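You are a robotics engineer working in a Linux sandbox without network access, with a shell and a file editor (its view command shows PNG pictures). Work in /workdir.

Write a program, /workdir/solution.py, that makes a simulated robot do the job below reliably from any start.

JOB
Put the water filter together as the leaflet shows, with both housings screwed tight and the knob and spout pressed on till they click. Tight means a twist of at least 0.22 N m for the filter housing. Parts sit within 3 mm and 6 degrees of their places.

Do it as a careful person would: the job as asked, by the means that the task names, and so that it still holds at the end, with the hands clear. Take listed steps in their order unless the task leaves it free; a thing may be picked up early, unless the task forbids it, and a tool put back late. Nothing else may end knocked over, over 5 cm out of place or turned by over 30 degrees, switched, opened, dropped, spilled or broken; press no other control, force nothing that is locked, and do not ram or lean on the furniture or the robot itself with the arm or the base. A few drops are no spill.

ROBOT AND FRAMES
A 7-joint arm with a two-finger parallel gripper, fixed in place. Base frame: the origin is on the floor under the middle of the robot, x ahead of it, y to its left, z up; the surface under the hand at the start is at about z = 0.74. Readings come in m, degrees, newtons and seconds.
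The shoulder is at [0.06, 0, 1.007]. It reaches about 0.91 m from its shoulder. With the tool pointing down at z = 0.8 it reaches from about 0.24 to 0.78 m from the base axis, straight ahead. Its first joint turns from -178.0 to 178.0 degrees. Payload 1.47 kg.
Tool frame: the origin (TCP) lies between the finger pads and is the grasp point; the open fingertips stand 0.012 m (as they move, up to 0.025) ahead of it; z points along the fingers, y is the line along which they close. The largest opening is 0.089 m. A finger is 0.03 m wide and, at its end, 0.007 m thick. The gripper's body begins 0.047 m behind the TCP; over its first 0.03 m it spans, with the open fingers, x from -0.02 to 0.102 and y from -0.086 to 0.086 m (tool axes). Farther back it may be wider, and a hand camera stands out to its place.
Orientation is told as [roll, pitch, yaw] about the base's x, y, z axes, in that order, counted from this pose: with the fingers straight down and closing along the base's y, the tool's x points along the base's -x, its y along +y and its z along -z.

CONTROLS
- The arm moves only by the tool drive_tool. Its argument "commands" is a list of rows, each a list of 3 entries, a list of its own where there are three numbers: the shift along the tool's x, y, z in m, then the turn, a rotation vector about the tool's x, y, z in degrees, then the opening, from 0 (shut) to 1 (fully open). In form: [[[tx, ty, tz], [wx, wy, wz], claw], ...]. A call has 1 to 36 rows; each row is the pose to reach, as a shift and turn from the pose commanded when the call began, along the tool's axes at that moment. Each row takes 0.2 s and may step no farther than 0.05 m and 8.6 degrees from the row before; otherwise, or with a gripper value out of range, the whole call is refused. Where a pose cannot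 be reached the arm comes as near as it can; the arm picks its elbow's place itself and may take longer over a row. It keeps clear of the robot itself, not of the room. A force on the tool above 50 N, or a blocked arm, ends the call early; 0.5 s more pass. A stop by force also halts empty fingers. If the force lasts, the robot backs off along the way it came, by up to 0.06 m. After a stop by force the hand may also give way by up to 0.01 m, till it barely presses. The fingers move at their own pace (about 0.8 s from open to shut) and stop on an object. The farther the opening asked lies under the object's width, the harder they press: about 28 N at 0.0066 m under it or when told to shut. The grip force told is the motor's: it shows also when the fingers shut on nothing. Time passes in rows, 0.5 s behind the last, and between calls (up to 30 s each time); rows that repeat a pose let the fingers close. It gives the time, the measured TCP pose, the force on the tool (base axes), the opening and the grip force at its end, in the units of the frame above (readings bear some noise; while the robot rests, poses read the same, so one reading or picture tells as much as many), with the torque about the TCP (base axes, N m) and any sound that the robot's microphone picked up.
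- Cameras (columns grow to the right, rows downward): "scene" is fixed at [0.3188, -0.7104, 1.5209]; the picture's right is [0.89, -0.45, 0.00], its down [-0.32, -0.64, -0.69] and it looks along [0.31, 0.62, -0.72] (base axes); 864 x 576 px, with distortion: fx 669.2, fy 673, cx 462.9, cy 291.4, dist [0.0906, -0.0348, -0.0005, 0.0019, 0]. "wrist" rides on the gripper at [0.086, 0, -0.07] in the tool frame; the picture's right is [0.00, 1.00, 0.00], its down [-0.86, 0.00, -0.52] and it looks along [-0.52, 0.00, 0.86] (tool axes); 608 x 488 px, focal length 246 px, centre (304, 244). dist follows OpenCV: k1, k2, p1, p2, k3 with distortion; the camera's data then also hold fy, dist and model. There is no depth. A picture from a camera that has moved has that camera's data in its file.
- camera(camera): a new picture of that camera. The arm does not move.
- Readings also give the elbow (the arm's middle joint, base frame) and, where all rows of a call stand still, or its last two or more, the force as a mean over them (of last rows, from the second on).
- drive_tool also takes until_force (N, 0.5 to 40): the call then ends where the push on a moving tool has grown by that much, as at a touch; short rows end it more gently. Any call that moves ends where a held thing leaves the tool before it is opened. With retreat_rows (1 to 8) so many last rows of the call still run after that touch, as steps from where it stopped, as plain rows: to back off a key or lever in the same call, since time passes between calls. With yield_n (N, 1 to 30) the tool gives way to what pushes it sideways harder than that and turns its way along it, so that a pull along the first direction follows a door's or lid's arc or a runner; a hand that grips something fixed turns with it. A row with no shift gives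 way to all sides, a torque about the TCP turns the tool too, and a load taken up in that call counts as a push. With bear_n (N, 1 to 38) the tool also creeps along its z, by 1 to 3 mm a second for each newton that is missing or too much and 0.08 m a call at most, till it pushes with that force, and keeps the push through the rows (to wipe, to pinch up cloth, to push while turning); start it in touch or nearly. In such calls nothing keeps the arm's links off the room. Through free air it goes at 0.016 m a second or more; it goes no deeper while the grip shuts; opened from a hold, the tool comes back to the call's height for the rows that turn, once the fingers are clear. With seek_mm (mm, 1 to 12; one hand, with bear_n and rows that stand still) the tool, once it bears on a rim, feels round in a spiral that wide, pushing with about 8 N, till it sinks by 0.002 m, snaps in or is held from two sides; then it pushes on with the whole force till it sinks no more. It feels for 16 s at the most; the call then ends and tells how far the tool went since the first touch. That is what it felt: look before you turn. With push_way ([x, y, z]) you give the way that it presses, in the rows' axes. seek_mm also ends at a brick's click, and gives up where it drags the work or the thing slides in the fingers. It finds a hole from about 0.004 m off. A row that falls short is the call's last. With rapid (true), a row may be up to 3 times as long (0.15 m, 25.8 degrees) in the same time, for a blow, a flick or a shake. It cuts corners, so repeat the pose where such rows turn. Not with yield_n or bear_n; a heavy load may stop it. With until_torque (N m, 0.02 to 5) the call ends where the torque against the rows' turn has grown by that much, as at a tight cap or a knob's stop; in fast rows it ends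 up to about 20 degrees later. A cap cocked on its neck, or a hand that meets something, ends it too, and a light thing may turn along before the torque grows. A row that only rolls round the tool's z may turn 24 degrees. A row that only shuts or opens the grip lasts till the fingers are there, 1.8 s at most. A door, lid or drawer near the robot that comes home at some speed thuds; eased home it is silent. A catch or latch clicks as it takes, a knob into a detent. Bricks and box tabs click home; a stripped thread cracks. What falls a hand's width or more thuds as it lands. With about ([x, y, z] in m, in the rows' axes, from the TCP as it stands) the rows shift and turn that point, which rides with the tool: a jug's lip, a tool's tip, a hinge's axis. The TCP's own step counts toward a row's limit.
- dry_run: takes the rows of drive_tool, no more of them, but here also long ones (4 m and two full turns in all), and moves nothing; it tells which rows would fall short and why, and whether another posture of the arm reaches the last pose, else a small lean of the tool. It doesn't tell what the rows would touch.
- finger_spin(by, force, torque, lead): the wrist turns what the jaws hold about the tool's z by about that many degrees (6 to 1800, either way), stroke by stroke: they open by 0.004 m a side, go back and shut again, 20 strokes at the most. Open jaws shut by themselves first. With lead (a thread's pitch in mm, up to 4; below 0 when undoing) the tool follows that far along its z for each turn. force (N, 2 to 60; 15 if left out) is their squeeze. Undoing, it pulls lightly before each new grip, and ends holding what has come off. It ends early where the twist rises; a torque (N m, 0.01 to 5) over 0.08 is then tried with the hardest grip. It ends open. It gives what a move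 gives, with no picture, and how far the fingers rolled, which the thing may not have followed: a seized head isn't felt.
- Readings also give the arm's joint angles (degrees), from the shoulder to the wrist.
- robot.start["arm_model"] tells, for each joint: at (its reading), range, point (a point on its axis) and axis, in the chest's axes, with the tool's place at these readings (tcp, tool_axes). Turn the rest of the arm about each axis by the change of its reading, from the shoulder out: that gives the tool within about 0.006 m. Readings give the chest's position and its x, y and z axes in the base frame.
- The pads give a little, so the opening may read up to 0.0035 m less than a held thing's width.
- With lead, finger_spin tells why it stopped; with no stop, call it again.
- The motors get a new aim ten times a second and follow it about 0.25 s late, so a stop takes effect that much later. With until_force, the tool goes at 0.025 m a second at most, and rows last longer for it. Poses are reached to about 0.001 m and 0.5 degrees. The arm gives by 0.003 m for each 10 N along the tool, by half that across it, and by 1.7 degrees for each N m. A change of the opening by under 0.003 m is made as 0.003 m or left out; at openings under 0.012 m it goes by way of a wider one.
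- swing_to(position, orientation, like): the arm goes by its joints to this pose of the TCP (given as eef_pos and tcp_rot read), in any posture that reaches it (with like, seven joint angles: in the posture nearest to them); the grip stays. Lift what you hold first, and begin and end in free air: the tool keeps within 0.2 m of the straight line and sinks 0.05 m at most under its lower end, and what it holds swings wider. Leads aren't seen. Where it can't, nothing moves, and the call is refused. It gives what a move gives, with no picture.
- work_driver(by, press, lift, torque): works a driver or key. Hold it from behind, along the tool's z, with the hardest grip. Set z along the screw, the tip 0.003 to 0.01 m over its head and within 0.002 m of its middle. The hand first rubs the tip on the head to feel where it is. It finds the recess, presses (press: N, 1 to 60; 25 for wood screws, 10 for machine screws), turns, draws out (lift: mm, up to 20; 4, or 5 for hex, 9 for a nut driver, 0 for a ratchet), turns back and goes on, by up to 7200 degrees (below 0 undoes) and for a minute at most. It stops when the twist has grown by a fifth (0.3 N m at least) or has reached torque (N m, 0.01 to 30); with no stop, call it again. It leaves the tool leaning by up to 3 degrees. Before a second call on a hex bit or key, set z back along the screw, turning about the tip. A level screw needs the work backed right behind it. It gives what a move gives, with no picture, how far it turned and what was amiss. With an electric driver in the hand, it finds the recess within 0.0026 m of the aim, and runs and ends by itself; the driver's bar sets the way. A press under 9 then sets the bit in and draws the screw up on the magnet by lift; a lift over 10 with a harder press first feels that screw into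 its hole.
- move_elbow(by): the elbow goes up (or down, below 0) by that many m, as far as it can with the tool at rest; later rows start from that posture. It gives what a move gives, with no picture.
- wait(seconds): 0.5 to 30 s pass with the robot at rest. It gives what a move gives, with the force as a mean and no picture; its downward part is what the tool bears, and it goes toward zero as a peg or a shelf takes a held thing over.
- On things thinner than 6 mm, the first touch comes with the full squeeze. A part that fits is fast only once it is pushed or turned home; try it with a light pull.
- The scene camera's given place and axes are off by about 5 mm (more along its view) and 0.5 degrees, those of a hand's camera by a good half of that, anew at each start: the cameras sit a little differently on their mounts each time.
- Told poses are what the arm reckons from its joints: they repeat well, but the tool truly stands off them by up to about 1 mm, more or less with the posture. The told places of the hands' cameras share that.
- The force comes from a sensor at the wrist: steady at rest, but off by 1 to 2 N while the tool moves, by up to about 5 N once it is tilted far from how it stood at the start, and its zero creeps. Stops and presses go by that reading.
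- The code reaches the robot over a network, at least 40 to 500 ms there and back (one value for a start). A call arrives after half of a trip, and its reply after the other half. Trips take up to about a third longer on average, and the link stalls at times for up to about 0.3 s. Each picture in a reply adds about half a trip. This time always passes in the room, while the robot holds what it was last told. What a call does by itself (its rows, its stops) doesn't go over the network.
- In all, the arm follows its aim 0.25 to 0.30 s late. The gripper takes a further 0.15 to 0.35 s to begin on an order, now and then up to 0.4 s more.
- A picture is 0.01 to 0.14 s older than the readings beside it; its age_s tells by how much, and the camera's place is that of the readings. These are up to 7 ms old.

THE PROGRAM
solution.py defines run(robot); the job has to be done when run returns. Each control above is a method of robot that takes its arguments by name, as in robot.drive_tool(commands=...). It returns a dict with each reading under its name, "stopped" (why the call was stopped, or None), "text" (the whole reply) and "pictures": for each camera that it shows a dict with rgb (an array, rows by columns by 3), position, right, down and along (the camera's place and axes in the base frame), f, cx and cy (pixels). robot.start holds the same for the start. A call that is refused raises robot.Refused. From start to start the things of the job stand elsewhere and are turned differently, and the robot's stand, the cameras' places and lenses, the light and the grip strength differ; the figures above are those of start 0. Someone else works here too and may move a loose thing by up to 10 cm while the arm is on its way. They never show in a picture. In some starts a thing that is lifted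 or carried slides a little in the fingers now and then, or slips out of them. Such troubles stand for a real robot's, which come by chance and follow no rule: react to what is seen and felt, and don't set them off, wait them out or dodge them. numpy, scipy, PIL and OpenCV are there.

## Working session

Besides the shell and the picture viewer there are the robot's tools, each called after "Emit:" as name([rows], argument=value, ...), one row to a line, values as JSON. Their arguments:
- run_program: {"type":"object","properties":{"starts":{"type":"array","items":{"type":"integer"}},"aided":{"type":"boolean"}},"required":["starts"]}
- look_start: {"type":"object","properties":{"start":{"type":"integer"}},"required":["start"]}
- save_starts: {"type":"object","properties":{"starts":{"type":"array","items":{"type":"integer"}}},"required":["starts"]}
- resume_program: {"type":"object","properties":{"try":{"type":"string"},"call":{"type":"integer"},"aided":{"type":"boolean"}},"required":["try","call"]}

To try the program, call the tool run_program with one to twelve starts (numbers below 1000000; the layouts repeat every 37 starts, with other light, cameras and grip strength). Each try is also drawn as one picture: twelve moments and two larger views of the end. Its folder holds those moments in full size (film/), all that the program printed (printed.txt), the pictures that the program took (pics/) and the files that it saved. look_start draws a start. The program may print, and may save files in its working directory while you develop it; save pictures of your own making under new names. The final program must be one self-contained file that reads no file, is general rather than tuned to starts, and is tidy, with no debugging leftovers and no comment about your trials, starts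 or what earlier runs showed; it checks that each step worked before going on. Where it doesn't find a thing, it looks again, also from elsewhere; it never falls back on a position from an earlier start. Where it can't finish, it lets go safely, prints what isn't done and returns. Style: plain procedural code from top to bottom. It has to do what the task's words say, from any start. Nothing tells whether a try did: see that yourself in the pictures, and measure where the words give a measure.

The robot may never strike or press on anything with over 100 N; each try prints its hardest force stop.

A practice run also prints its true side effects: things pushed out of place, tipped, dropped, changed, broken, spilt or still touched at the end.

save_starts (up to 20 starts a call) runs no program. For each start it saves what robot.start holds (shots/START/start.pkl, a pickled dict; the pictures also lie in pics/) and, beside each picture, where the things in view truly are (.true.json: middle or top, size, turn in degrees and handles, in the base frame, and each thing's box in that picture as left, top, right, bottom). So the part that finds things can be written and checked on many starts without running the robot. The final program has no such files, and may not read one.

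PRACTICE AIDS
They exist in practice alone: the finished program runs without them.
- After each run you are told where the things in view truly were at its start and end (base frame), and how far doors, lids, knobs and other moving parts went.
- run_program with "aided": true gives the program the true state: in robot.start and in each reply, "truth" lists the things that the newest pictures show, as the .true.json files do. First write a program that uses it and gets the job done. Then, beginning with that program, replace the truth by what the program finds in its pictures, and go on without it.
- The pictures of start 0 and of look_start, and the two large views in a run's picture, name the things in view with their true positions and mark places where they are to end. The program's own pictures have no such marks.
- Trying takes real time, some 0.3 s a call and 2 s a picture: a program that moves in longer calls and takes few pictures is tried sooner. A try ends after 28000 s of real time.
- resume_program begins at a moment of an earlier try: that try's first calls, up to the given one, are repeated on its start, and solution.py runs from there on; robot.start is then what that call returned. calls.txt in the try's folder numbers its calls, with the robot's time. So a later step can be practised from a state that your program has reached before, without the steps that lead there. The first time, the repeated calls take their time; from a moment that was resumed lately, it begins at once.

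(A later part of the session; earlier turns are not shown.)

```bash
cd /workdir && cat dev/src/c_vision.py dev/src/d_fit.py
```

```text
# ---------------------------------------------------------------- pictures

def ramp(value, low, high):
    return np.clip((value - low) / (high - low), 0, 1)


def colour_maps(rgb):
    """How well each pixel fits each colour, judged against the green of the table."""
    soft = cv2.GaussianBlur(rgb, (0, 0), 0.7)
    pixels = soft[:len(soft) * 4 // 5:3, ::3].reshape(-1, 3) + 1
    greenness = np.log(pixels[:, 1] ** 2 / (pixels[:, 0] * pixels[:, 2]))
    table = pixels[(greenness > 0.22) & (greenness < 0.6) & (pixels[:, 1] > 35) & (pixels[:, 1] > pixels[:, 2])]
    if len(table) > 0.1 * len(pixels):
        STATE["green"] = np.median(table, 0)
    logs = np.log(0.9 * soft / STATE["green"].astype(np.float32) + 0.1)
    red, blue, light = logs[..., 0] - logs[..., 1], logs[..., 2] - logs[..., 1], logs.mean(2)
    maps = {"blue": ramp(blue - red, 0.12, 0.24) * ramp(blue + 0.5 * red, 0.02, 0.1),
            "teal": ramp(-red - 0.7 * blue, 0.12, 0.28),
            "red": ramp(red, 0.42, 0.55),
            "black": ramp(-light, 0.45, 0.7) * ramp(-np.hypot(red, blue), -0.45, -0.3)}
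    maps["deep blue"] = maps["blue"] * ramp(blue, 0.3, 0.48)
    maps["wood"] = ramp(red - blue, 0.25, 0.38) * (1 - 0.5 * maps["red"])
    plain = ramp(-np.abs(red - blue), -0.22, -0.12)
    grey = ramp(red + blue, 0.1, 0.2) * plain
    maps["white"] = grey * ramp(light, -0.5, -0.25)
    maps["hole"] = ramp(-light, -0.1, 0.2)
    sparkle = ramp(np.abs(light - cv2.medianBlur(light, 5)), 0.06, 0.2)
    maps["metal"] = np.maximum.reduce([grey, maps["black"], plain * sparkle])
    maps["dull"] = 1 - maps["metal"]
    maps["green"] = ramp(-np.hypot(red, blue), -0.13, -0.07) * (1 - maps["black"])
    maps["paper"] = np.maximum(maps["white"], 0.5 - 0.5 * maps["green"])
    return maps


def make_view(picture, tool, opening, scale=1.0):
    rgb = cv2.resize(picture["rgb"], None, fx=scale, fy=scale, interpolation=cv2.INTER_AREA).astype(np.float32)
    centre = (np.array([picture["cx"], picture["cy"]]) + 0.5) * scale - 0.5
    maps = colour_maps(rgb)
    STATE["lens"] = dict(size=rgb.shape[:2], focal=picture["f"] * scale, centre=centre)
    return dict(STATE["lens"], maps=maps, tool=tool, opening=opening, hand=place(hand_shape(opening), tool),
                image=cv2.GaussianBlur(rgb, (0, 0), 0.5) / STATE["green"].astype(np.float32))


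def project(view, points):
    """The pixels of points; those behind the camera fall far outside the picture."""
    local = carry(inv(view["tool"] @ STATE["camera"]), points)
    return local[..., :2] / np.maximum(local[..., 2:], 0.002) * view["focal"] + view["centre"]


def sample(image, pixels):
    """The nearest pixel's value, and zero outside the picture."""
    column, row = np.moveaxis(np.rint(np.clip(pixels, -1, 9999)).astype(np.int32), -1, 0)
    inside = (column >= 0) & (row >= 0) & (column < image.shape[1]) & (row < image.shape[0])
    values = image[row * inside, column * inside]
    values[~inside] = 0
    return values


def outline(view, solids, grow):
    """A mask of the pixels that the solids cover, grown by some pixels."""
    mask = np.zeros(view["size"], np.uint8)
    camera = view["tool"] @ STATE["camera"]
    for solid in solids:
        if solid["bore"] is None:
            rim = np.array([[1, 1, 0], [1, -1, 0], [-1, -1, 0], [-1, 1, 0]])
        else:
            rim = rotation(Z, np.arange(16) * np.pi / 8) @ [1, 0, 0]
        ends = [carry(solid["pose"], (rim + side * UP) * solid["half"]) for side in (1, -1)]
        points = np.vstack([ends[0] + (ends[1] - ends[0]) * share for share in np.linspace(0, 1, 5)]
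                           + [end + (np.roll(end, 1, 0) - end) * share for end in ends for share in (0.25, 0.5, 0.75)])
        points = points[(points - camera[:3, 3]) @ camera[:3, 2] > 0.008]
        if len(points) > 2:
            cv2.fillConvexPoly(mask, cv2.convexHull(np.rint(project(view, points)).astype(np.int32)), 1)
    return cv2.dilate(mask, np.ones((2 * grow + 1,) * 2, np.uint8)).astype(bool)


def hidden(solids, eye, points):
    """Whether a solid stands between the eye and each point."""
    rays = eye - points
    steps = np.r_[np.arange(0.002, 0.03, 0.003), np.arange(0.03, 0.2, 0.006)]
    lengths = np.minimum(steps, norm(rays, axis=-1)[..., None] - 0.035)
    probes = points[..., None, :] + lengths[..., None] * unit(rays)[..., None, :]
    return distance(solids, probes, 0.001).min(-1) < -0.0003


def share_shown(name, tools, opening):
    """How much of a thing the camera sees from each tool pose."""
    points = points_of(name)
    points = points[np.linspace(0, len(points) - 1, min(len(points), 14)).astype(int)]
    view = dict(STATE["lens"], tool=np.eye(4))
    free = sample(~outline(view, hand_shape(opening), 8), project(view, carry(inv(tools), points)))
    eyes = (tools @ STATE["camera"])[:, None, :3, 3]
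    return (free & ~hidden(obstacles(name), eyes, points[None].repeat(len(tools), 0))).mean(1)


def find_table(views):
    """The outline of the green top, counter-clockwise."""
    grid = np.stack(np.meshgrid(np.arange(-0.4, 1.3, 0.01), np.arange(-1.3, 1.3, 0.01), [STATE["table"]]), -1)[:, :, 0]
    green = np.max([sample(view["maps"]["green"] * ~outline(view, view["hand"], 25), project(view, grid))
                    for view in views], 0)
    green = cv2.morphologyEx((green > 0.6).astype(np.uint8), cv2.MORPH_OPEN, np.ones((5, 5), np.uint8))
    _, labels, stats, _ = cv2.connectedComponentsWithStats(green)
    points = grid[labels == 1 + np.argmax(stats[1:, cv2.CC_STAT_AREA])][:, :2]
    return cv2.convexHull(points.astype(np.float32))[:, 0].astype(float)


# ---------------------------------------------------------------- finding a thing by its colours

def marks_of(kind):
    """Points of a thing that have to show a colour, as (colour, points, weight); the main colour comes first."""
    spacing = dict(base=0.03, leaflet=0.07, rack=0.025, housing=0.022, spout=0.014, ring=0.005).get(kind, 0.016)
    solids = SHAPES[kind][:1] if kind in ("base", "leaflet", "rack") else SHAPES[kind]
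    groups = {}
    for solid in solids:
        groups.setdefault(solid["colour"], []).append(balls([solid], 0.002, spacing)[:, :3])
    marks = [(colour, np.vstack(parts), 0.15 if (kind, colour) == ("spout", "black") else 1.0)
             for colour, parts in groups.items()]
    if kind == "base":
        marks.append(("hole", np.array([SPOUT_HOLE + (BASE_TOP,)]) * MM, 0.15))
    if kind == "leaflet":
        beside = [carry(SHAPES[kind][0]["pose"], (x, y, 0)) for x in (-0.14, -0.1, -0.06) for y in (-0.222, 0.222)]
        marks.append(("green", np.array([(-0.012, y, 0) for y in np.linspace(-0.2, 0.2, 8)] + beside), 0.6))
    if kind == "spout":
        marks.append(("dull", np.array([(x, 0, z) for x in (-0.012, 0.013) for z in (0.07, 0.09, 0.11, 0.13)]), 0.6))
    return sorted(marks, key=lambda mark: -len(mark[1]))


MARKS = {kind: marks_of(kind) for kind in SHAPES}
SIZE = {kind: norm(BALLS[kind][:, :3] - MIDDLE[kind], axis=1).max() + 0.01 for kind in SHAPES}
LEVEL = ("base", "leaflet", "rack", "block")


def evidence(name, view, grow=0):
    """Per colour, a vote from -1 to 1 at each pixel, and how much each pixel can tell."""
    kind = KIND[name]
    colours = [colour for colour, _, _ in MARKS[kind]]
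    alike = {"paper", colours[0]} | ({"white", "black"} if kind == "spout" else set())
    others = [other for other in THINGS if other != name and other not in STATE["lost"]]
    blind = [solid for other in others if MARKS[KIND[other]][0][0] in alike for solid in solids_of(other)]
    seen = ~outline(view, view["hand"], 8) & ~outline(view, blind, 2)
    rows, columns = np.mgrid[:view["size"][0]:4, :view["size"][1]:4]
    camera = view["tool"] @ STATE["camera"]
    rays = np.dstack([(np.dstack([columns, rows]) - view["centre"]) / view["focal"], rows * 0 + 1]) @ camera[:3, :3].T
    ground = camera[:3, 3] + rays * (STATE["table"] - camera[2, 3]) / np.minimum(rays[..., 2:], -1e-6)
    if kind in ("leaflet", "base", "rack", "block", "spout", "white cartridge", "black cartridge"):
        seen &= cv2.resize((on_table(ground) > 0.01).astype(np.uint8), view["size"][::-1]) > 0
    against = np.where(outline(view, obstacles(name), 1), 0.3, 1).astype(np.float32) * seen
    votes = {}
    for colour in colours:
        fits = cv2.dilate(view["maps"][colour] * seen, np.ones((2 * grow + 1,) * 2, np.uint8)) * seen
        votes[colour] = np.dstack([fits - (1 - fits) * against, fits + (1 - fits) * against])
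    return votes


def agreement(name, views, votes, poses):
    """How well the pictures agree with each pose of a thing, from -1 to 1, and how much of it they show."""
    marks = MARKS[KIND[name]]
    sums = sum(sample(vote[colour], project(view, carry(poses, points))).mean(-2) * weight
               for colour, points, weight in marks for view, vote in zip(views, votes))
    sums /= sum(weight for _, _, weight in marks)
    return sums[..., 0] / (sums[..., 1] + 0.3), sums[..., 1]


def support(name, points):
    """The height of the level top under each point."""
    height = np.full(points.shape[:-1], STATE["table"])
    for other, half, top in (("rack", (0.02, 0.085), 0.012), ("base", (0.05, 0.14), BASE_TOP * MM)):
        if other in THINGS and KIND[name] not in LEVEL:
            height[(np.abs(carry(inv(THINGS[other]), points)[..., :2]) < half).all(-1)] += top
    return height


def guesses(name, views, votes, rest, around, radius):
    """Poses of a resting thing, spread over the places where its main colour shows."""
    kind = KIND[name]
    steps = np.arange(-radius, radius, max(0.004, SIZE[kind] / 18))
    grid = np.stack(np.meshgrid(around[0] + steps, around[1] + steps, [0.0]), -1).reshape(-1, 3)
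    grid = grid[on_table(grid) > 0]
    anchor = dict(spout=(0, 0, 0.033), ring=(0.025, 0, 0.002), leaflet=(0.015, 0, 0.026)).get(kind, MIDDLE[kind])
    anchor = carry(rest, anchor)
    spots = grid + (support(name, grid) + anchor[2])[:, None] * UP
    fits = sum(sample(vote[MARKS[kind][0][0]], project(view, spots))[:, 0] for view, vote in zip(views, votes))
    yaws = turn(Z, np.arange(0, 360, 6.0 if SIZE[kind] > 0.07 else 15.0))
    poses = (frame(place=grid[fits > 0.2])[:, None] @ yaws @ shift(*-anchor[:2]) @ rest).reshape(-1, 4, 4)
    poses = poses[RANDOM.permutation(len(poses))[:30000]]
    poses[:, 2, 3] += support(name, carry(poses, MIDDLE[kind]))
    return poses


def climb(name, views, votes, pose):
    """The pose nearby that agrees best with the pictures; a part may also lean or lie higher."""
    kind = KIND[name]
    size, pivot = SIZE[kind], carry(pose, MIDDLE[kind])
    lean = 0.0 if kind in LEVEL else 0.6
    spread = np.array([1, 1, lean, lean / size, lean / size, 1 / size]) * max(0.005, size / 15)
    best = np.zeros(6)
    for _ in range(8):
        steps = spread * RANDOM.normal(size=(120, 6))
        steps[::2, 2:5] *= 0.2
        steps += best
        score = agreement(name, views, votes, nudge(steps, pivot) @ pose)[0]
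        score -= 0.1 * np.tanh((np.abs(steps[:, 2]) + norm(steps[:, 3:5], axis=1) * size) / 0.012)
        best = steps[np.argsort(-score)[:8]].mean(0)
        spread *= 0.75
    return nudge(best, pivot) @ pose, score.max()


def search(name, views, around=(0.45, 0.0), radius=1.1):
    """The poses of a thing that agree best with the pictures, as (pose, agreement), the best first."""
    kind = KIND[name]
    rough, votes = [evidence(name, view, 1) for view in views], [evidence(name, view) for view in views]
    found = []
    for rest in rest_poses(kind):
        poses = guesses(name, views, rough, rest, around, radius)
        if len(poses):
            poses = poses[np.argsort(-agreement(name, views, rough, poses)[0])]
        ends = np.array([MIDDLE[kind], MIDDLE[kind] + (0, 0.1 * (kind == "base"), 0.05)])
        for _ in range(3):
            if len(poses):
                found.append(climb(name, views, votes, poses[0]))
                poses = poses[norm(carry(poses, ends) - carry(poses[0], ends), axis=-1).max(1) > 0.03]
    return sorted(found, key=lambda item: -item[1])


# ---------------------------------------------------------------- measuring a thing by its edges

def edges_of(solids, eye):
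    """Points on the edges of the solids as seen from the eye, and the edges' directions there."""
    points, tangents = [], []
    for solid in solids:
        half, lines, circles = solid["half"], [], []
        if solid["colour"] is None:
            continue
        if solid["bore"] is None:
            corners = np.array([[1, 1, 1], [1, -1, 1], [-1, -1, 1], [-1, 1, 1]]) * half
            lines = list(zip(corners, np.roll(corners, 1, 0)))
        else:
            x, y, _ = carry(inv(solid["pose"]), eye)
            if np.hypot(x, y) > 1.05 * half[0] and half[2] > 0.003:
                for side in (1, -1):
                    rim = rotation(Z, np.arctan2(y, x) + side * np.arccos(half[0] / np.hypot(x, y))) @ [half[0], 0, 0]
                    lines.append((rim - half[2] * UP, rim + half[2] * UP))
            if half[0] > 0.005 and solid["colour"] != "blue":
                circles = [(radius, z) for radius in (half[0], solid["bore"]) if radius for z in (half[2], -half[2])]
        for start, end in lines:
            count = int(np.clip(norm(end - start) / 0.004, 2, 30))
            points.append(carry(solid["pose"], start + (end - start) * (np.arange(count)[:, None] + 0.5) / count))
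            tangents.append(np.tile(solid["pose"][:3, :3] @ unit(end - start), (count, 1)))
        for radius, z in circles:
            spokes = rotation(Z, np.linspace(0, 2 * np.pi, int(np.clip(radius / 0.0006, 12, 40)), endpoint=False))
            points.append(carry(solid["pose"], spokes @ [radius, 0, z]))
            tangents.append(spokes[:, :, 1] @ solid["pose"][:3, :3].T)
    return np.vstack(points), np.vstack(tangents)


def nearest_edge(image, pixels, normals, window):
    """How far along its normal the likeliest edge lies from each pixel, and how strong it is."""
    steps = np.arange(-window - 2, window + 2.1, 0.5)
    aside = np.array([-1, 0, 1])[:, None, None, None] * (normals[:, None, ::-1] * [-1, 1])
    spots = pixels[:, None] + steps[:, None] * normals[:, None] + aside
    profile = np.stack([map_coordinates(image[..., channel], [spots[..., 1], spots[..., 0]], order=1, mode="nearest")
                        for channel in range(image.shape[2])], -1).mean(0)
    slope, steps = norm(profile[:, 2:] - profile[:, :-2], axis=-1), steps[1:-1]
    peaks = (slope >= np.roll(slope, 1, 1)) & (slope >= np.roll(slope, -1, 1)) & (np.abs(steps) <= window)
    best = np.argmax(peaks * np.tanh(slope / 0.2) * np.exp(-0.5 * (steps / window) ** 2), 1)[:, None]
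    strength = np.take_along_axis(slope * peaks, best, 1)
    weight = np.maximum(slope - 0.6 * strength, 0) * (np.abs(steps - steps[best]) <= 1.5) + 1e-9
    return (weight * steps).sum(1) / weight.sum(1), strength[:, 0]


def edge_equations(name, view, pose, window):
    """Linear equations, one for each visible edge point, for a step of the thing and a step of the camera."""
    kind = KIND[name]
    camera = view["tool"] @ STATE["camera"]
    solids = place(SHAPES[kind], pose)
    points, tangents = edges_of(solids, camera[:3, 3])
    pixels = project(view, points)
    keep = ((pixels > 6) & (pixels < np.array(view["size"][::-1]) - 6)).all(1)
    keep &= (carry(inv(camera), points)[:, 2] > 0.02) & (points[:, 2] > STATE["table"] - 0.02)
    keep[keep] = ~hidden(solids + view["hand"] + obstacles(name), camera[:3, 3], points[keep])
    points, tangents, pixels = points[keep], tangents[keep], pixels[keep]
    normals = unit(project(view, points + 1e-4 * tangents) - pixels)[:, ::-1] * [1, -1]
    image = view["image"]
    if window > 2.5 or kind == "spout":
        colour = view["maps"][MARKS[kind][0][0]]
        image = np.dstack([0.3 * image, colour])
    offset, strength = nearest_edge(image, pixels, normals, window)
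    local = carry(inv(camera), points)
    slope = np.c_[normals, -(normals * local[:, :2]).sum(1) / local[:, 2]] * view["focal"] / local[:, 2:]
    outer = slope @ camera[:3, :3].T
    rows = np.c_[outer, np.cross(points - carry(pose, MIDDLE[kind]), outer), -slope, -np.cross(local, slope)]
    return rows, offset, ramp(strength, 0.03, 0.09)


def fit(name, views, start, slack, axes=np.eye(3), calibrate=False, windows=(8, 5, 3, 2, 2, 2)):
    """Lays the thing's edges on those in the pictures; gives its pose and the share of edges that were met.

    slack is how far it may be off from start along and about the axes, in mm and degrees.
    """
    middle, pose = MIDDLE[KIND[name]], start
    slack = np.r_[np.multiply(slack[:3], MM), np.radians(slack[3:]), [0.004] * 3, [0.007] * 3]
    firmness = np.diag(1 / slack) @ np.kron(np.diag([1, 1, 0, 0]), axes.T) + np.diag(np.r_[[0] * 6, 1 / slack[6:]])
    free = 12 if calibrate else 6
    firmness = (firmness.T @ firmness)[:free, :free]
    for window in windows:
        rows, offset, trust = (np.concatenate(part) for part in
                               zip(*[edge_equations(name, view, pose, window) for view in views]))
        rows, step = rows[:, :free], np.zeros(free)
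        so_far = np.r_[difference(pose, start, carry(start, middle)),
                       difference(inv(CAMERA_MOUNT) @ STATE["camera"], np.eye(4), np.zeros(3))][:free]
        for scale in (window, window / 2, window / 4, window / 4):
            weight = trust / (1 + ((offset - rows @ step) / scale) ** 2) / (window / 2) ** 2
            step = np.linalg.solve(rows.T * weight @ rows + firmness, rows.T * weight @ offset - firmness @ so_far)
        pose = nudge(step[:6], carry(pose, middle)) @ pose
        if calibrate:
            STATE["camera"] = STATE["camera"] @ nudge(step[6:], np.zeros(3))
    return pose, np.sum(trust * (np.abs(offset - rows @ step) < 1.0)) / (len(trust) + 10)


def tidy(kind, pose):
    """The same pose with a round part's meaningless spin taken out, and either-way parts top up."""
    if kind in LEVEL or kind == "spout":
        return pose
    if kind in ("ring", "white cartridge", "black cartridge") and pose[2, 2] < -0.3:
        pose = pose @ nudge([0, 0, 0, np.pi, 0, 0], MIDDLE[kind])
    return along(pose[:3, 2], pose[:3, 3])


def laid_flat(name, pose):
    """The resting pose that a measured pose comes close to, or None if the thing leans on something."""
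    kind = KIND[name]
    middle = carry(pose, MIDDLE[kind])
    for rest in rest_poses(kind):
        yaw = heading(pose[:3, 2]) - heading(rest[:3, 2]) if abs(rest[2, 2]) < 0.5 else heading(pose[:3, 0])
        flat = shift(middle[0], middle[1], support(name, middle[None])[0]) @ turn(Z, yaw) @ rest
        tilt = max(angle_between(flat[:3, axis], pose[:3, axis]) for axis in ((0, 2) if kind == "spout" else (2,)))
        if abs(carry(flat, MIDDLE[kind])[2] - middle[2]) < 0.002 and np.radians(tilt) * SIZE[kind] < 0.003:
            return flat
    return None


def measure(name, views, guess):
    """The pose of a thing that stands or lies somewhere near guess, and the share of edges that were met."""
    kind = KIND[name]
    if kind in LEVEL:
        return fit(name, views, guess, (10, 10, 0.1, 0.01, 0.01, 10))
    pose, met = fit(name, views, guess, (6, 6, 4, 6, 6, 10))
    flat = laid_flat(name, pose)
    if flat is not None:
        pose, met = fit(name, views, flat, (3, 3, 0.05, 0.02, 0.02, 3), windows=(2, 2, 2))
    return tidy(kind, pose), met
```

```bash
cd /workdir && cat dev/src/e_motion.py dev/src/f_survey.py
```

```text
# ---------------------------------------------------------------- moving

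class Setback(Exception):
    """A step did not go as planned and has to be begun anew."""


def note(reply):
    STATE["reading"] = reply
    STATE["clicks"] += any(sound in str(reply.get("heard")) for sound in ("snap", "click"))
    return reply


def tool_now():
    reading = STATE["reading"]
    axes = Rotation.from_euler("xyz", reading["tcp_rot"], degrees=True).as_matrix() @ TOOL_DOWN
    return frame(axes, reading["eef_pos"])


def joints_now():
    return np.radians(STATE["reading"]["joint angles"])


def opening_now():
    return max(STATE["reading"]["width"], 0.0)


def load():
    """The spheres of the hand and of what it holds, in the tool's frame."""
    spheres = hand_balls(opening_now())
    if STATE["held"]:
        name, in_hand = STATE["held"]
        part = BALLS[KIND[name]]
        spheres = np.vstack([spheres, np.c_[carry(in_hand, part[:, :3]), part[:, 3]]])
    return spheres


def awkwardness(tools):
    """A cost for tool poses, infinite where they are out of reach."""
    tilt = angle_between(tools[..., :3, 2], -UP)
    outward = unit((tools[..., :3, 3] - SHOULDER) * [1, 1, 0])
    spare = spare_reach(tools)
    cost = 0.4 * (tilt / 60) ** 2 + 0.6 * ramp(tilt, 65, 95) + 1.5 * tools[..., 2, 1] ** 2 + 0.5 * ramp(-spare, -0.04, 0)
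    cost += 0.5 * np.maximum(-tools[..., 2, 0], 0) + 0.8 * np.maximum(-(tools[..., :3, 2] * outward).sum(-1), 0)
    cost += 0.05 * (1 - (tools[..., :3, 0] * outward).sum(-1)) ** 2
    return np.where((spare > 0.004) & (tilt < 95), cost, np.inf)


def arm_gap(joints, solids):
    """The least gap between the arm's links and the solids or the table."""
    elbow, wrist, tool = arm_chain(joints)
    points = [elbow + (wrist - elbow) * share for share in np.linspace(0, 1, 6)]
    points = np.stack(points + [carry(tool, [0, 0, -0.22]), carry(tool, [0, 0, -0.27])], -2)
    radii = [0.1, 0.085, 0.075, 0.07, 0.07, 0.072, 0.048, 0.048]
    return (np.minimum(distance(solids, points, 0.15), points[..., 2] - STATE["table"]) - radii).min(-1)


def posture_for(poses, solids):
    """Joint angles for the first of a chain of tool poses, from which the others can be reached in turn."""
    options = [postures(pose) for pose in poses]
    options = [q[arm_gap(q, solids) > 0.012] if len(q) else q for q in options]
    if not all(len(q) for q in options):
        return None
    first = current = options[0]
    strain = first[:, 2] ** 2 + 0.3 * first[:, 4] ** 2 + 0.02 * ((first - joints_now()) ** 2).sum(1)
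    strain += 3 * ramp(np.abs(first[:, 6]), 2.4, 3.0)
    for following in options[1:]:
        apart = np.abs(current[:, None] - following).max(-1) + 0.2 * norm(current[:, None] - following, axis=-1)
        strain += np.where(apart.min(1) < 0.7, apart.min(1) ** 2, np.inf)
        current = following[apart.argmin(1)]
    return first[np.argmin(strain)] if strain.min() < 5 else None


def route_is_clear(route, spheres, solids):
    """Whether a route through joint angles keeps its distance and height, which may be small only near its ends."""
    path = np.vstack([np.linspace(a, b, int(np.abs(b - a).max() / 0.02) + 2) for a, b in zip(route, route[1:])])
    tools = arm_chain(path)[2]
    gaps = np.minimum(clearance(spheres, tools, solids), arm_gap(path, solids) + 0.01)
    run = np.r_[0, np.cumsum(norm(np.diff(carry(tools, np.eye(3) * 0.1), axis=0), axis=-1).max(1))]
    heights = (carry(tools, spheres[:, :3])[..., 2] - spheres[:, 3]).min(1) - STATE["table"]
    for value, slope, leeway, enough in ((gaps, 0.12, 0.003, 0.028), (heights, 0.35, 0.02, 0.11)):
        needed = np.minimum(value[0] + slope * run, value[-1] + slope * (run[-1] - run)) - leeway
        if (value < np.minimum(needed, enough)).any():
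            return False
    return True


def swing(robot, joints, halvings=3):
    """Takes the arm to joint angles, in two halves where it refuses to go at once."""
    tool = arm_chain(joints)[2]
    angles = Rotation.from_matrix(tool[:3, :3] @ TOOL_DOWN).as_euler("xyz", degrees=True)
    try:
        reply = note(robot.swing_to(position=tool[:3, 3].tolist(), orientation=angles.tolist(),
                                    like=np.degrees(joints).tolist()))
    except robot.Refused as refusal:
        if not halvings:
            raise Setback(str(refusal)) from refusal
        swing(robot, (joints_now() + joints) / 2, halvings - 1)
        return swing(robot, joints, halvings - 1)
    STATE["aim"] = tool_now() if reply["stopped"] else tool
    if reply["stopped"]:
        raise Setback(reply["stopped"])


def find_route(goal):
    """A way through free air to the joint angles goal, on which the arm rears back where needed; or None."""
    spheres, solids, start = load(), obstacles(), joints_now()
    rear = np.radians([0, -1, 0, 0, 0, 0, 0])
    for first, last in sorted(((a, b) for a in (0, 6, 14, 26, 42) for b in (0, 6, 14, 26, 42)), key=sum):
        route = [start] + [start + first * rear] * (first > 0) + [goal + last * rear] * (last > 0) + [goal]
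        if min(q[1] for q in route) > JOINT_RANGE[1, 0] and route_is_clear(route, spheres, solids):
            return route
    return None


def travel(robot, goal):
    route = find_route(goal)
    if route is None:
        raise Setback("no free way for the arm")
    for a, b in zip(route, route[1:]):
        pieces = int(np.abs((b - a) * [1, 1.3, 1, 1.3, 1, 1, 0.4]).max() / 1.2) + 1
        for joints in np.linspace(a, b, pieces + 1)[1:]:
            swing(robot, joints)


def drive(robot, poses, **options):
    """Moves the tool through poses, one a row."""
    start = STATE["aim"]
    steps = [inv(start) @ pose for pose in poses]
    rows = [[step[:3, 3].tolist(), Rotation.from_matrix(step[:3, :3]).as_rotvec(degrees=True).tolist(), STATE["claw"]]
            for step in steps]
    reply = note(robot.drive_tool(commands=rows, **options))
    STATE["aim"] = poses[-1]
    if reply["stopped"] or any(key.startswith("out of reach") for key in reply):
        way = poses[-1][:3, 3] - start[:3, 3]
        share = (tool_now()[:3, 3] - start[:3, 3]) @ way / (way @ way + 1e-12)
        STATE["aim"] = frame(poses[-1][:3, :3], start[:3, 3] + share * way)
        if "until_force" not in options or not reply["stopped"] or "changed by" not in reply["stopped"]:
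            STATE["aim"] = tool_now()
            raise Setback(reply["stopped"] or "out of reach")
    return reply


def move(robot, goal, stride=0.02, dwell=0, **options):
    """Moves the tool straight to goal and lets it settle there for dwell rows."""
    start = STATE["aim"]
    step = difference(goal, start, start[:3, 3])
    count = int(np.clip(np.ceil(max(norm(step[:3]) / stride, np.degrees(norm(step[3:])) / 6)), 1, 36 - dwell))
    shares = np.r_[np.arange(1, count + 1) / count, [1] * dwell]
    return drive(robot, nudge(shares[:, None] * step, start[:3, 3]) @ start, **options)


def feel(robot, goal, force=4.0, stride=0.002, dwell=0):
    """Moves gently towards goal; tells whether the tool met something on the way."""
    return bool(move(robot, goal, stride, dwell, until_force=force)["stopped"])


def jaws(robot, opening):
    STATE["claw"] = min(opening / FULL_OPENING, 1.0)
    return note(robot.drive_tool(commands=[[[0, 0, 0], [0, 0, 0], STATE["claw"]]]))["width"]


def push(robot, force, point, idle):
    """One step towards bearing on point with a force, allowing for the way the arm gives.

    force is what the tool is to feel, and idle is the reading from before the touch.
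    """
    reading, tool = STATE["reading"], tool_now()
    felt = np.r_[reading.get("mean force", reading["force"]), reading["moment"]] - idle
    step = compliance(joints_now()) @ (felt - np.r_[force, np.cross(point - tool[:3, 3], force)])
    return move(robot, nudge(step, STATE["aim"][:3, 3]) @ STATE["aim"], 0.003, dwell=2)


def rest(robot):
    """Lets the arm come to rest in free air; gives the force and torque that it reads there."""
    reading = note(robot.wait(seconds=0.5))
    STATE["aim"] = tool_now()
    return np.r_[reading["force"], reading["moment"]]


# ---------------------------------------------------------------- looking

def look(robot, scale=1.0):
    rest(robot)
    return make_view(robot.camera(camera="wrist")["pictures"]["wrist"], tool_now(), opening_now(), scale)


def camera_at(target, away, azimuth, tilt, roll):
    """Tool poses from which the camera has target a little above the middle of its picture."""
    camera = (shift(*target) @ turn(Z, azimuth) @ turn(Y, tilt) @ shift(z=away)
              @ turn(Z, roll - azimuth - 90) @ turn(X, 180 - 12))
    return camera @ inv(STATE["camera"])


def overview(robot, azimuths, outward=0.565):
    """Pictures from high above the table."""
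    views = []
    for azimuth in sorted(azimuths, reverse=bool(heading(tool_now()[:3, 3]) > np.mean(azimuths))):
        spot = carry(shift(*SHOULDER[:2], STATE["table"]) @ turn(Z, azimuth), [outward, 0, 0])
        joints = posture_for([camera_at(spot, 0.52, azimuth + 180, 12, azimuth)], obstacles())
        if joints is not None and find_route(joints):
            travel(robot, joints)
            views.append(look(robot))
    return views


def close_views(robot, name, target, away, count, varied=False):
    """Pictures of a thing, aimed at target, from different sides and from places where little is in the way.

    With varied, the camera is also rolled differently for each.
    """
    solids, facing = obstacles(), heading(target - SHOULDER)
    rolls = np.arange(-150, 151, 30) if varied else np.arange(-60, 61, 30)
    azimuth, tilt, roll, far = (grid.ravel() for grid in np.meshgrid(
        np.arange(0, 360, 30) + facing + RANDOM.uniform(-15, 15), [8, 22, 36, 50], rolls, [1, 1.3, 1.7]))
    tools = np.array([camera_at(target, away * f, a, t, facing + r) for a, t, r, f in zip(azimuth, tilt, roll, far)])
    usable = (spare_reach(tools) > 0.01) & (clearance(load(), tools, solids) > 0.025)
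    tools, tilt, roll, far = tools[usable], tilt[usable], roll[usable], far[usable]
    eyes = (tools @ STATE["camera"])[:, :3, 3]
    cost = 1.2 * (far - 1) + (np.abs(tilt - 22) / 45) ** 2 + (0 if varied else 0.2 * (roll / 60) ** 2)
    cost += 0.5 * awkwardness(tools)
    cost -= (1 if varied else 3) * share_shown(name, tools, opening_now())
    views = []
    for _ in range(60):
        if len(views) == count or not np.isfinite(cost).any():
            break
        best = np.argmin(cost + 0.5 * norm(tools[:, :3, 3] - tool_now()[:3, 3], axis=1))
        joints = posture_for([tools[best]], solids)
        cost[best] = np.inf
        if joints is not None and find_route(joints):
            travel(robot, joints)
            views.append(look(robot))
            cost += (1.0 if varied else 2.5) * ramp(-angle_between(eyes - target, eyes[best] - target), -50, 0) ** 1.5
            cost += varied * 1.2 * ramp(-np.abs(wrap(roll - roll[best])), -100, 0)
    return views


# ---------------------------------------------------------------- keeping track of the things

SWEEPS = [((-48, -16, 16, 48), 0.565), ((-64, -32, 0, 32, 64), 0.64), ((-55, -20, 20, 55), 0.47)]


def overlaps(name, pose):
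    """Whether a thing at this pose would be inside another one."""
    solids = [solid for solid in obstacles(name, *STATE["lost"]) if solid["colour"] not in (None, "metal")]
    return (distance(solids, carry(pose, BALLS[KIND[name]][:, :3])) < -0.004).mean() > 0.15


def locate(name, views, around=(0.45, 0.0), radius=1.1, hints=()):
    """Searches the pictures for a thing and notes its pose; tells whether it was found.

    A thing that is not found counts as lost, but its last pose is still avoided.
    """
    found = [(pose, score) for pose, score in search(name, views, around, radius) if not overlaps(name, pose)]
    votes = [evidence(name, view) for view in views]
    best = 0.0
    for guess in list(hints) + [pose for pose, score in found[:3] if score > max(0.15, found[0][1] - 0.25)]:
        pose, met = measure(name, views, guess)
        score = agreement(name, views, votes, pose)[0]
        sure = met > 0.35 and met + score > 0.45 or KIND[name] != "spout" and met > 0.2 and score > 0.3
        if sure and met + 0.5 * score > best and not overlaps(name, pose):
            THINGS[name], best = pose, met + 0.5 * score
    STATE["lost"] = STATE["lost"] - {name} if best else STATE["lost"] | {name}
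    return best > 0


def keep_track(views, *but):
    """Corrects the poses of the loose things that the pictures show, and notices those that are gone."""
    for name in [name for name in THINGS if name not in {"base", *but} | STATE["fitted"] | STATE["lost"]]:
        showing = [view for view in views if share_shown(name, view["tool"][None], view["opening"])[0] > 0.7]
        if showing:
            score, shown = agreement(name, showing, [evidence(name, view, 1) for view in showing], THINGS[name])
            pose, met = measure(name, showing, THINGS[name])
            if shown > 0.4 and score + met < 0.25:
                locate(name, views, middle_of(name), 0.15)
            elif len(showing) > 1 and met > 0.55:
                THINGS[name] = pose


def missing():
    held = STATE["held"][:1] if STATE["held"] else ()
    return [name for name in KIND if name in STATE["lost"] or name not in THINGS and name not in held]


def find_missing(robot, wanted):
    """Looks over the whole table, again from elsewhere where needed, till the wanted thing is found."""
    for azimuths, outward in SWEEPS:
        if wanted in missing():
            views = overview(robot, np.add(azimuths, RANDOM.uniform(-6, 6)), outward)
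            keep_track(views)
            for name in missing():
                locate(name, views)
    if wanted not in THINGS:
        raise Setback(f"the {wanted} is nowhere to be seen")


def inspect(robot, name, hints=()):
    """Measures a thing from close by, and searches for it where it is not at its noted place."""
    jaws(robot, FULL_OPENING)
    for attempt in range(4):
        if attempt != 1 or name not in THINGS:
            find_missing(robot, name)
        expected = middle_of(name)
        views = close_views(robot, name, expected, (0.13 + 0.8 * SIZE[KIND[name]]) * (1 + 0.5 * (attempt == 1)), 2)
        found = views and locate(name, views, expected, 0.15, [THINGS[name], *hints])
        keep_track(views, name)
        if found and norm(middle_of(name) - expected) < 0.04:
            return
    raise Setback(f"the {name} could not be measured")


def calibrate(robot):
    """Measures the base from many sides, which also gives how the camera sits and how high the table is."""
    views, results = [], []
    for along_base, away in ((0.04, 0.17), (-0.07, 0.15)):
        views += close_views(robot, "base", carry(THINGS["base"], (0, along_base, 0.03)), away, 4, varied=True)
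    for flip in (0, 180):
        STATE["camera"] = CAMERA_MOUNT
        pose, met = fit("base", views, THINGS["base"] @ turn(Z, flip), (15, 15, 5, 0.05, 0.05, 5), calibrate=True,
                        windows=(24, 16, 10, 6, 4, 3, 2, 2, 2))
        results.append((met, pose, STATE["camera"]))
    met, THINGS["base"], STATE["camera"] = max(results, key=lambda result: result[0])
    if met < 0.5:
        STATE["camera"] = CAMERA_MOUNT
        raise Setback("the base could not be measured")
    STATE["table"] = THINGS["base"][2, 3]
    return views


def survey(robot, azimuths, outward):
    """Finds the table, the base and everything around it."""
    THINGS.clear()
    STATE["lost"] = set()
    views = overview(robot, azimuths, outward)
    STATE["top"] = find_table(views)
    for name in KIND:
        for pose, score in search(name, views)[:1]:
            if score > 0.1:
                THINGS[name] = pose
    if "base" not in THINGS:
        raise Setback("the base is nowhere to be seen")
    close = calibrate(robot)
    for name in KIND:
        if name != "base" and not locate(name, views):
            locate(name, views + close)
    keep_track(views + close)
```

```bash
cd /workdir && cat dev/src/g_plan.py dev/src/h_handle.py
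```

```text
# ---------------------------------------------------------------- choosing grips

GRIP_ZONES = {"white cartridge": [(19, 0, 95)], "black cartridge": [(19, 0, 95)], "knob": [(15, 0, 21)],
              "housing": [(28, 0, 112), (16.2, 115, 134)], "spout": [(14, 16, 50), (4.3, 52, 127)]}
PAD_POINTS = np.array([(0, 16), (0, 7), (9, 7), (-9, 7)]) * MM
STAND_OFF = 0.06


def grips_of(kind):
    """The ways to hold a part, in groups of (width, opening, tool poses in the part's frame, costs).

    A ring is pinched by its wall; other parts are held across their axis, with the tool leaning in any way.
    """
    if kind == "ring":
        pinch = shift(0, 0.0224, fingertip(0.011) + 0.003) @ frame(TOOL_DOWN) @ turn(Z, [0, 180])
        return [(0.011, 0.022, pinch, np.zeros(2))]
    groups = []
    for radius, low, high in np.multiply(GRIP_ZONES[kind], MM):
        tip = fingertip(2 * radius)
        spin, height, lean, pad, flip = (grid.ravel() for grid in np.meshgrid(
            np.arange(0, 360, 15) if kind == "spout" else [0],
            np.linspace(low + 0.008, high - 0.006, int((high - low) / 0.016) + 2),
            np.arange(0, 181, 10), range(len(PAD_POINTS)), [0, 180]))
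        aside, depth = PAD_POINTS[pad].T
        grips = (turn(Z, spin) @ shift(z=height) @ turn(Y, lean) @ frame(TOOL_DOWN)
                 @ shift(-aside, 0, depth - tip) @ turn(Z, flip))
        axis = carry(inv(grips), np.arange(low, high, MM)[:, None] * UP)
        contact = ((np.abs(axis[..., 0]) < 0.014) & (np.abs(axis[..., 2] - tip + 0.017) < 0.016)).sum(1)
        cost = ramp(-contact, -26, -8) ** 2 + 0.15 * (depth < 0.01) + 15 * np.abs(aside)
        cost += 40 * (height - (0.04 if kind == "spout" else MIDDLE[kind][2])) ** 2
        usable = contact >= 9
        groups += [(2 * radius, 2 * radius + margin, grips[usable], cost[usable] + extra)
                   for margin, extra in ((0.016, 0.0), (0.007, 0.8))]
    return groups


def look_alikes(kind):
    """The turns after which a part is just as it was."""
    spins = turn(Z, [0] if kind == "spout" else np.arange(0, 360, 10))
    if kind.endswith("cartridge"):
        return np.concatenate([spins, spins @ nudge([0, 0, 0, np.pi, 0, 0], MIDDLE[kind])])
    return spins


def rate(tools, width, opening, solids, rise):
    """The cost of gripping or letting go at each tool pose, which is reached from behind or from above."""
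    shut = hand_balls(width)
    spheres = np.vstack([hand_balls(opening), shut[shut[:, 2] > fingertip(width) - 0.006]])
    spheres[:, 3] += 0.004 * (spheres[:, 3] > 0.012)
    cost = awkwardness(tools)
    gaps = np.where(np.isfinite(cost), 0.014, 0.0)
    stations = [(0, back) for back in np.linspace(0, STAND_OFF, 4)] + [(up, 0) for up in np.linspace(0, rise, 4)[1:]]
    for up, back in stations:
        alive = gaps > 0.0015
        if alive.any():
            poses = shift(z=up) @ tools[alive] @ shift(z=-back)
            gap = clearance(spheres, poses, solids, 0.014) * (spare_reach(poses) > 0.004)
            gaps[alive] = np.minimum(gaps[alive], gap)
    return np.where(gaps > 0.0015, cost + 1.2 * ramp(-gaps, -0.014, 0) ** 3, np.inf)


def fits_round(kind, grips, width, opening):
    """Whether the hand can come to these grips and shut there without striking the part itself."""
    fine = np.ones(len(grips), bool)
    for gape, back, needed in ((width, 0, -0.001), (opening, 0, 0.002), (opening, 0.015, 0.002), (opening, 0.03, 0.002)):
        spheres = hand_balls(gape)
        points = carry(grips[fine] @ shift(z=-back), spheres[:, :3])
        fine[fine] = (distance(SHAPES[kind], points, 0.022) - spheres[:, 3]).min(-1) > needed
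    return fine


def pinned(name):
    """The things that lie on a part, so that it cannot be lifted."""
    points = carry(shift(z=np.arange(0.004, 0.04, 0.003)), points_of(name))
    return [other for other in THINGS if other != name and KIND[other] not in LEVEL
            and (distance(solids_of(other), points) - BALLS[KIND[name]][:, 3]).min() < -0.0018]


def best_places(aim, grips, width, opening, solids):
    """The cost of putting a part down at each of the aim's poses with each grip."""
    tools = aim["poses"][:, None] @ grips
    return rate(tools, width, opening, solids, aim["rise"]) + aim["costs"][:, None]


def place_posture(aim, tool, solids):
    return posture_for([shift(z=aim["rise"]) @ tool, tool, tool @ shift(z=-STAND_OFF)], solids)


def plan_pick(name, aim):
    """The best way to pick a part up so that it can be put down at the aim, or None."""
    kind, solids = KIND[name], obstacles(name)
    poses = THINGS[name] @ look_alikes(kind)
    options = []
    for width, opening, grips, costs in grips_of(kind):
        outlook = (awkwardness(aim["poses"][:, None] @ grips) + aim["costs"][:, None]).min(0)
        grips, costs, outlook = (values[np.isfinite(outlook)] for values in (grips, costs, outlook))
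        picks = rate(poses[:, None] @ grips, width, opening, solids, 0.04) + costs
        usable = np.flatnonzero(np.isfinite(picks).any(0))
        usable = usable[fits_round(kind, grips[usable], width, opening)]
        for index in usable:
            options.append((picks[:, index].min() + outlook[index], width, opening, grips[index], picks[:, index]))
    best = dict(cost=np.inf)
    for least, width, opening, grip, picks in sorted(options, key=lambda option: option[0])[:400]:
        if least >= best["cost"]:
            break
        places = best_places(aim, grip[None], width, opening, solids)[:, 0]
        goals = (i for i in np.argsort(places)[:6] if picks.min() + places[i] < best["cost"])
        goal = next((i for i in goals if place_posture(aim, aim["poses"][i] @ grip, solids) is not None), None)
        for index in np.argsort(picks)[:6 if goal is not None else 0]:
            tool = poses[index] @ grip
            if picks[index] + places[goal] < best["cost"]:
                joints = posture_for([tool @ shift(z=-STAND_OFF), tool, shift(z=0.04) @ tool], solids)
                if joints is not None and find_route(joints):
                    best = dict(cost=picks[index] + places[goal], width=width, opening=opening,
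                                grip=grip, tool=tool, joints=joints)
    return best if "tool" in best else None


def plan_place(aims):
    """The first of the aims where the held part can be put down, as (aim, pose of the part, joint angles)."""
    grip, solids = inv(STATE["held"][1]), obstacles()
    for aim in aims:
        costs = best_places(aim, grip[None], *STATE["grip"], solids)[:, 0]
        costs += 0.1 * norm(aim["poses"][:, :3, :3] @ grip[:3, :3] - tool_now()[:3, :3], axis=(1, 2))
        for index in np.argsort(costs)[:np.isfinite(costs).sum()]:
            joints = place_posture(aim, aim["poses"][index] @ grip, solids)
            if joints is not None and find_route(joints):
                return aim, aim["poses"][index], joints
    raise Setback("no place for the held part")


def spare_aims(name, near):
    """Aims on a free spot of the table, from which the part is easy to take anew: upright first, then lying."""
    kind = KIND[name]
    reach, azimuth = (grid.ravel() for grid in np.meshgrid(np.arange(0.36, 0.62, 0.02), np.arange(-70, 71, 2.0)))
    spots = carry(shift(*SHOULDER[:2], STATE["table"]) @ turn(Z, azimuth) @ shift(reach), np.zeros(3))
    room = distance(obstacles(name), spots + 0.01 * UP, 0.2)
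    cost = 3 * ramp(-room, -0.17, -0.03) + 4 * ramp(-on_table(spots), -0.14, -0.02) + norm(spots - near, axis=1)
    spot = spots[np.argmin(cost + 3 * np.abs(reach - 0.5))]
    aims = []
    for pose in rest_poses(kind)[:1 if kind == "spout" else 2]:
        upright = pose[2, 2] > 0.5
        sides = pose @ turn(Z, [0] if upright else [0, 180] if kind == "spout" else [90, 270])
        poses = (shift(*spot) @ turn(Z, np.arange(0, 360, 15))[:, None] @ sides).reshape(-1, 4, 4)
        costs = 0.5 + 0.5 * poses[:, :3, 2] @ unit((spot - SHOULDER) * [1, 1, 0])
        aims.append(dict(poses=poses, costs=costs, rise=0.04, sink=0.0, seat=False))
    return aims


# ---------------------------------------------------------------- picking up and putting down

HOLD_NOISE = dict(ring=0.3, cartridge=1.0, housing=1.5, knob=3.0, spout=3.0)
SPIRAL = [(radius * np.cos(angle), radius * np.sin(angle)) for radius, count in ((0, 1), (0.0013, 6), (0.0027, 10), (0.0042, 12))
          for angle in np.arange(count) * 2 * np.pi / count]


def gap_between(pose, other, point):
    """How far apart two poses are, as the shift of a point of theirs in mm and the turn in degrees."""
    step = difference(pose, other, carry(other, point))
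    return norm(step[:3]) / MM, np.degrees(norm(step[3:]))


def still_holding():
    return opening_now() > max(STATE["grip"][0] - 0.005, 0.003)


def pick(robot, name, plan):
    """Takes a part with the planned grip, after a last look at it, and lifts it."""
    kind, noted = KIND[name], THINGS[name]
    jaws(robot, plan["opening"])
    travel(robot, plan["joints"])
    view = look(robot)
    pose, met = fit(name, [view], noted, (1, 1, 0.1, 0.1, 0.1, 0.5), windows=(5, 3, 2, 2))
    score, shown = agreement(name, [view], [evidence(name, view, 1)], pose)
    if shown > 0.3 and (score < 0.15 or met < 0.25 or gap_between(pose, noted, MIDDLE[kind])[0] > 3):
        raise Setback(f"the {name} is no longer where it was")
    tool = pose @ inv(noted) @ plan["tool"] if met > 0.4 else plan["tool"]
    move(robot, tool @ shift(z=0.005 - STAND_OFF))
    if feel(robot, tool, 5, 0.005, dwell=2):
        move(robot, STATE["aim"] @ shift(z=-0.002), dwell=1)
        if norm(tool_now()[:3, 3] - tool[:3, 3]) > 0.005:
            raise Setback(f"the hand met something on its way to the {name}")
    elif kind == "ring" and feel(robot, tool @ shift(z=0.0055), 3, 0.0005, dwell=2):
        move(robot, STATE["aim"] @ shift(z=-0.0012), dwell=1)
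    in_hand = inv(tool_now()) @ tool @ inv(plan["grip"])
    STATE["grip"] = (plan["width"], plan["opening"])
    if abs(jaws(robot, 0) - plan["width"]) > 0.005:
        raise Setback(f"the fingers missed the {name}")
    STATE["held"] = (name, shift(z=in_hand[2, 3] - inv(plan["grip"])[2, 3]) @ inv(plan["grip"]))
    del THINGS[name]
    if feel(robot, shift(z=0.04) @ STATE["aim"], 12, 0.005):
        raise Setback(f"the {name} is caught")


def check_hold(robot):
    """Measures whether the held part has slid in the fingers, and notes how it sits there now."""
    name, in_hand = STATE["held"]
    kind, view = KIND[name], look(robot, 0.5)
    if not still_holding():
        raise Setback(f"the {name} has left the fingers")
    tool, votes = view["tool"], [evidence(name, view)]
    slack = (3, 1, 2, 4, 4, 3) if kind == "ring" else (4, 0.2, 4, 0.2, 5, 0.2)
    pose, met = fit(name, [view], tool @ in_hand, slack, tool[:3, :3], windows=(4, 3, 2, 2, 2))
    if met < 0.55:
        steps = np.array([(x, 0, z, 0, np.radians(a), 0) for x in np.arange(-0.018, 0.02, 0.003)
                          for z in np.arange(-0.018, 0.02, 0.003) for a in range(-40, 41, 4)])
        slid = tool @ nudge(steps, np.array([0, 0, 0.01])) @ in_hand
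        order = np.argsort(norm(steps * [3, 0, 3, 0, 0.1, 0], axis=1) - agreement(name, [view], votes, slid)[0])
        for guess in [tool @ in_hand, *slid[order[[0, 3, 10, 30]]]]:
            other, other_met = fit(name, [view], guess, slack, tool[:3, :3], windows=(8, 5, 3, 2, 2, 2))
            if other_met > met + 0.08:
                pose, met = other, other_met
    apart, turned = gap_between(pose, tool @ in_hand, np.zeros(3))
    if met > 0.25 and max(apart, turned / 2) > HOLD_NOISE[kind.split()[-1]]:
        STATE["held"] = (name, inv(tool) @ pose)


def lower(robot, aim, tool):
    """Lowers the held part by feel, and tries a little to each side where it comes to rest on a rim."""
    bottom = shift(z=-aim["sink"]) @ tool
    move(robot, shift(z=aim["rise"] - 0.004) @ tool, 0.005, dwell=1)
    for x, y in SPIRAL:
        height = STATE["aim"][2, 3] - bottom[2, 3]
        move(robot, shift(x, y, height) @ bottom)
        if height < 0.035 or not feel(robot, shift(x, y, 0.025) @ bottom, 4, 0.005):
            feel(robot, shift(x, y, -0.006) @ bottom, 4, 0.0015, dwell=2)
        if not aim["seat"] or tool_now()[2, 3] - bottom[2, 3] < aim["leeway"]:
            return
        move(robot, shift(z=0.004) @ STATE["aim"], dwell=1)
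        rest(robot)
    move(robot, shift(z=aim["rise"]) @ tool, 0.01)
    raise Setback("the part does not go in")


def let_go(robot, opening):
    """Opens the fingers and draws the hand back."""
    if STATE["held"]:
        name, in_hand = STATE["held"]
        THINGS[name], STATE["held"] = tool_now() @ in_hand, None
    jaws(robot, opening)
    move(robot, STATE["aim"] @ shift(z=-STAND_OFF), 0.01)


def put_down(robot, aims):
    """Carries the held part to the first of the aims that its grip allows, and leaves it there."""
    name = STATE["held"][0]
    check_hold(robot)
    for _ in range(4):
        aim, pose, joints = plan_place(aims)
        travel(robot, joints)
        check_hold(robot)
        tool = pose @ inv(STATE["held"][1])
        apart, turned = gap_between(shift(z=aim["rise"]) @ tool, tool_now(), np.zeros(3))
        if apart < 4 and turned < 4:
            lower(robot, aim, tool)
            let_go(robot, 0.016 if KIND[name] == "ring" else STATE["grip"][1])
            return
    raise Setback(f"the {name} does not stay put in the fingers")


def hover(robot, paths, opening):
    """Goes to just behind the start of the handiest of some paths of the tool, and gives that path."""
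    jaws(robot, opening)
    for path in paths[np.argsort(awkwardness(paths).sum(1))]:
        joints = posture_for([path[0] @ shift(z=-0.04), *path[::4], path[-1]], obstacles())
        if joints is not None and find_route(joints):
            travel(robot, joints)
            rest(robot)
            return path
    raise Setback("no way to the part")


def press(robot, tools, point, socket):
    """Presses on point with the shut fingertips, towards socket, harder and harder; tells whether it clicked."""
    tool = hover(robot, tools[:, None], 0)[0]
    move(robot, shift(z=0.008) @ tool, 0.01, dwell=1)
    idle, clicks = rest(robot), STATE["clicks"]
    if not feel(robot, shift(z=-0.008) @ tool, 3, 0.001, dwell=2):
        raise Setback("the fingertips met nothing to press on")
    way = unit(point - socket)
    for force in (8, 12, 16, 20, 24, 28, 32, 36, 40, 43, 46, 47):
        if STATE["clicks"] == clicks:
            push(robot, force * way, point, idle)
    for force in (10, 2):
        push(robot, force * way, point, idle)
    move(robot, shift(z=0.04) @ tool, 0.005)
    return STATE["clicks"] > clicks


def withdraw(robot):
    """After a setback: lets go of what is not safely held, and takes the hand into free air."""
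    rest(robot)
    if STATE["held"] and not still_holding():
        STATE["held"] = None
    if not STATE["held"] and STATE["claw"] == 0:
        jaws(robot, opening_now() + 0.008)
    tool, spheres, solids = tool_now(), load(), obstacles()
    if clearance(spheres, tool, solids) < 0.02:
        ways = [shift(z=0.05) @ tool, tool @ shift(z=-0.05), shift(z=0.035) @ tool @ shift(z=-0.035)]
        room = [sum(clearance(spheres, tool + (way - tool) * share, solids) for share in (0.2, 0.5, 1))
                - (spare_reach(way) < 0) for way in ways]
        feel(robot, ways[np.argmax(room)], 15, 0.005)
```

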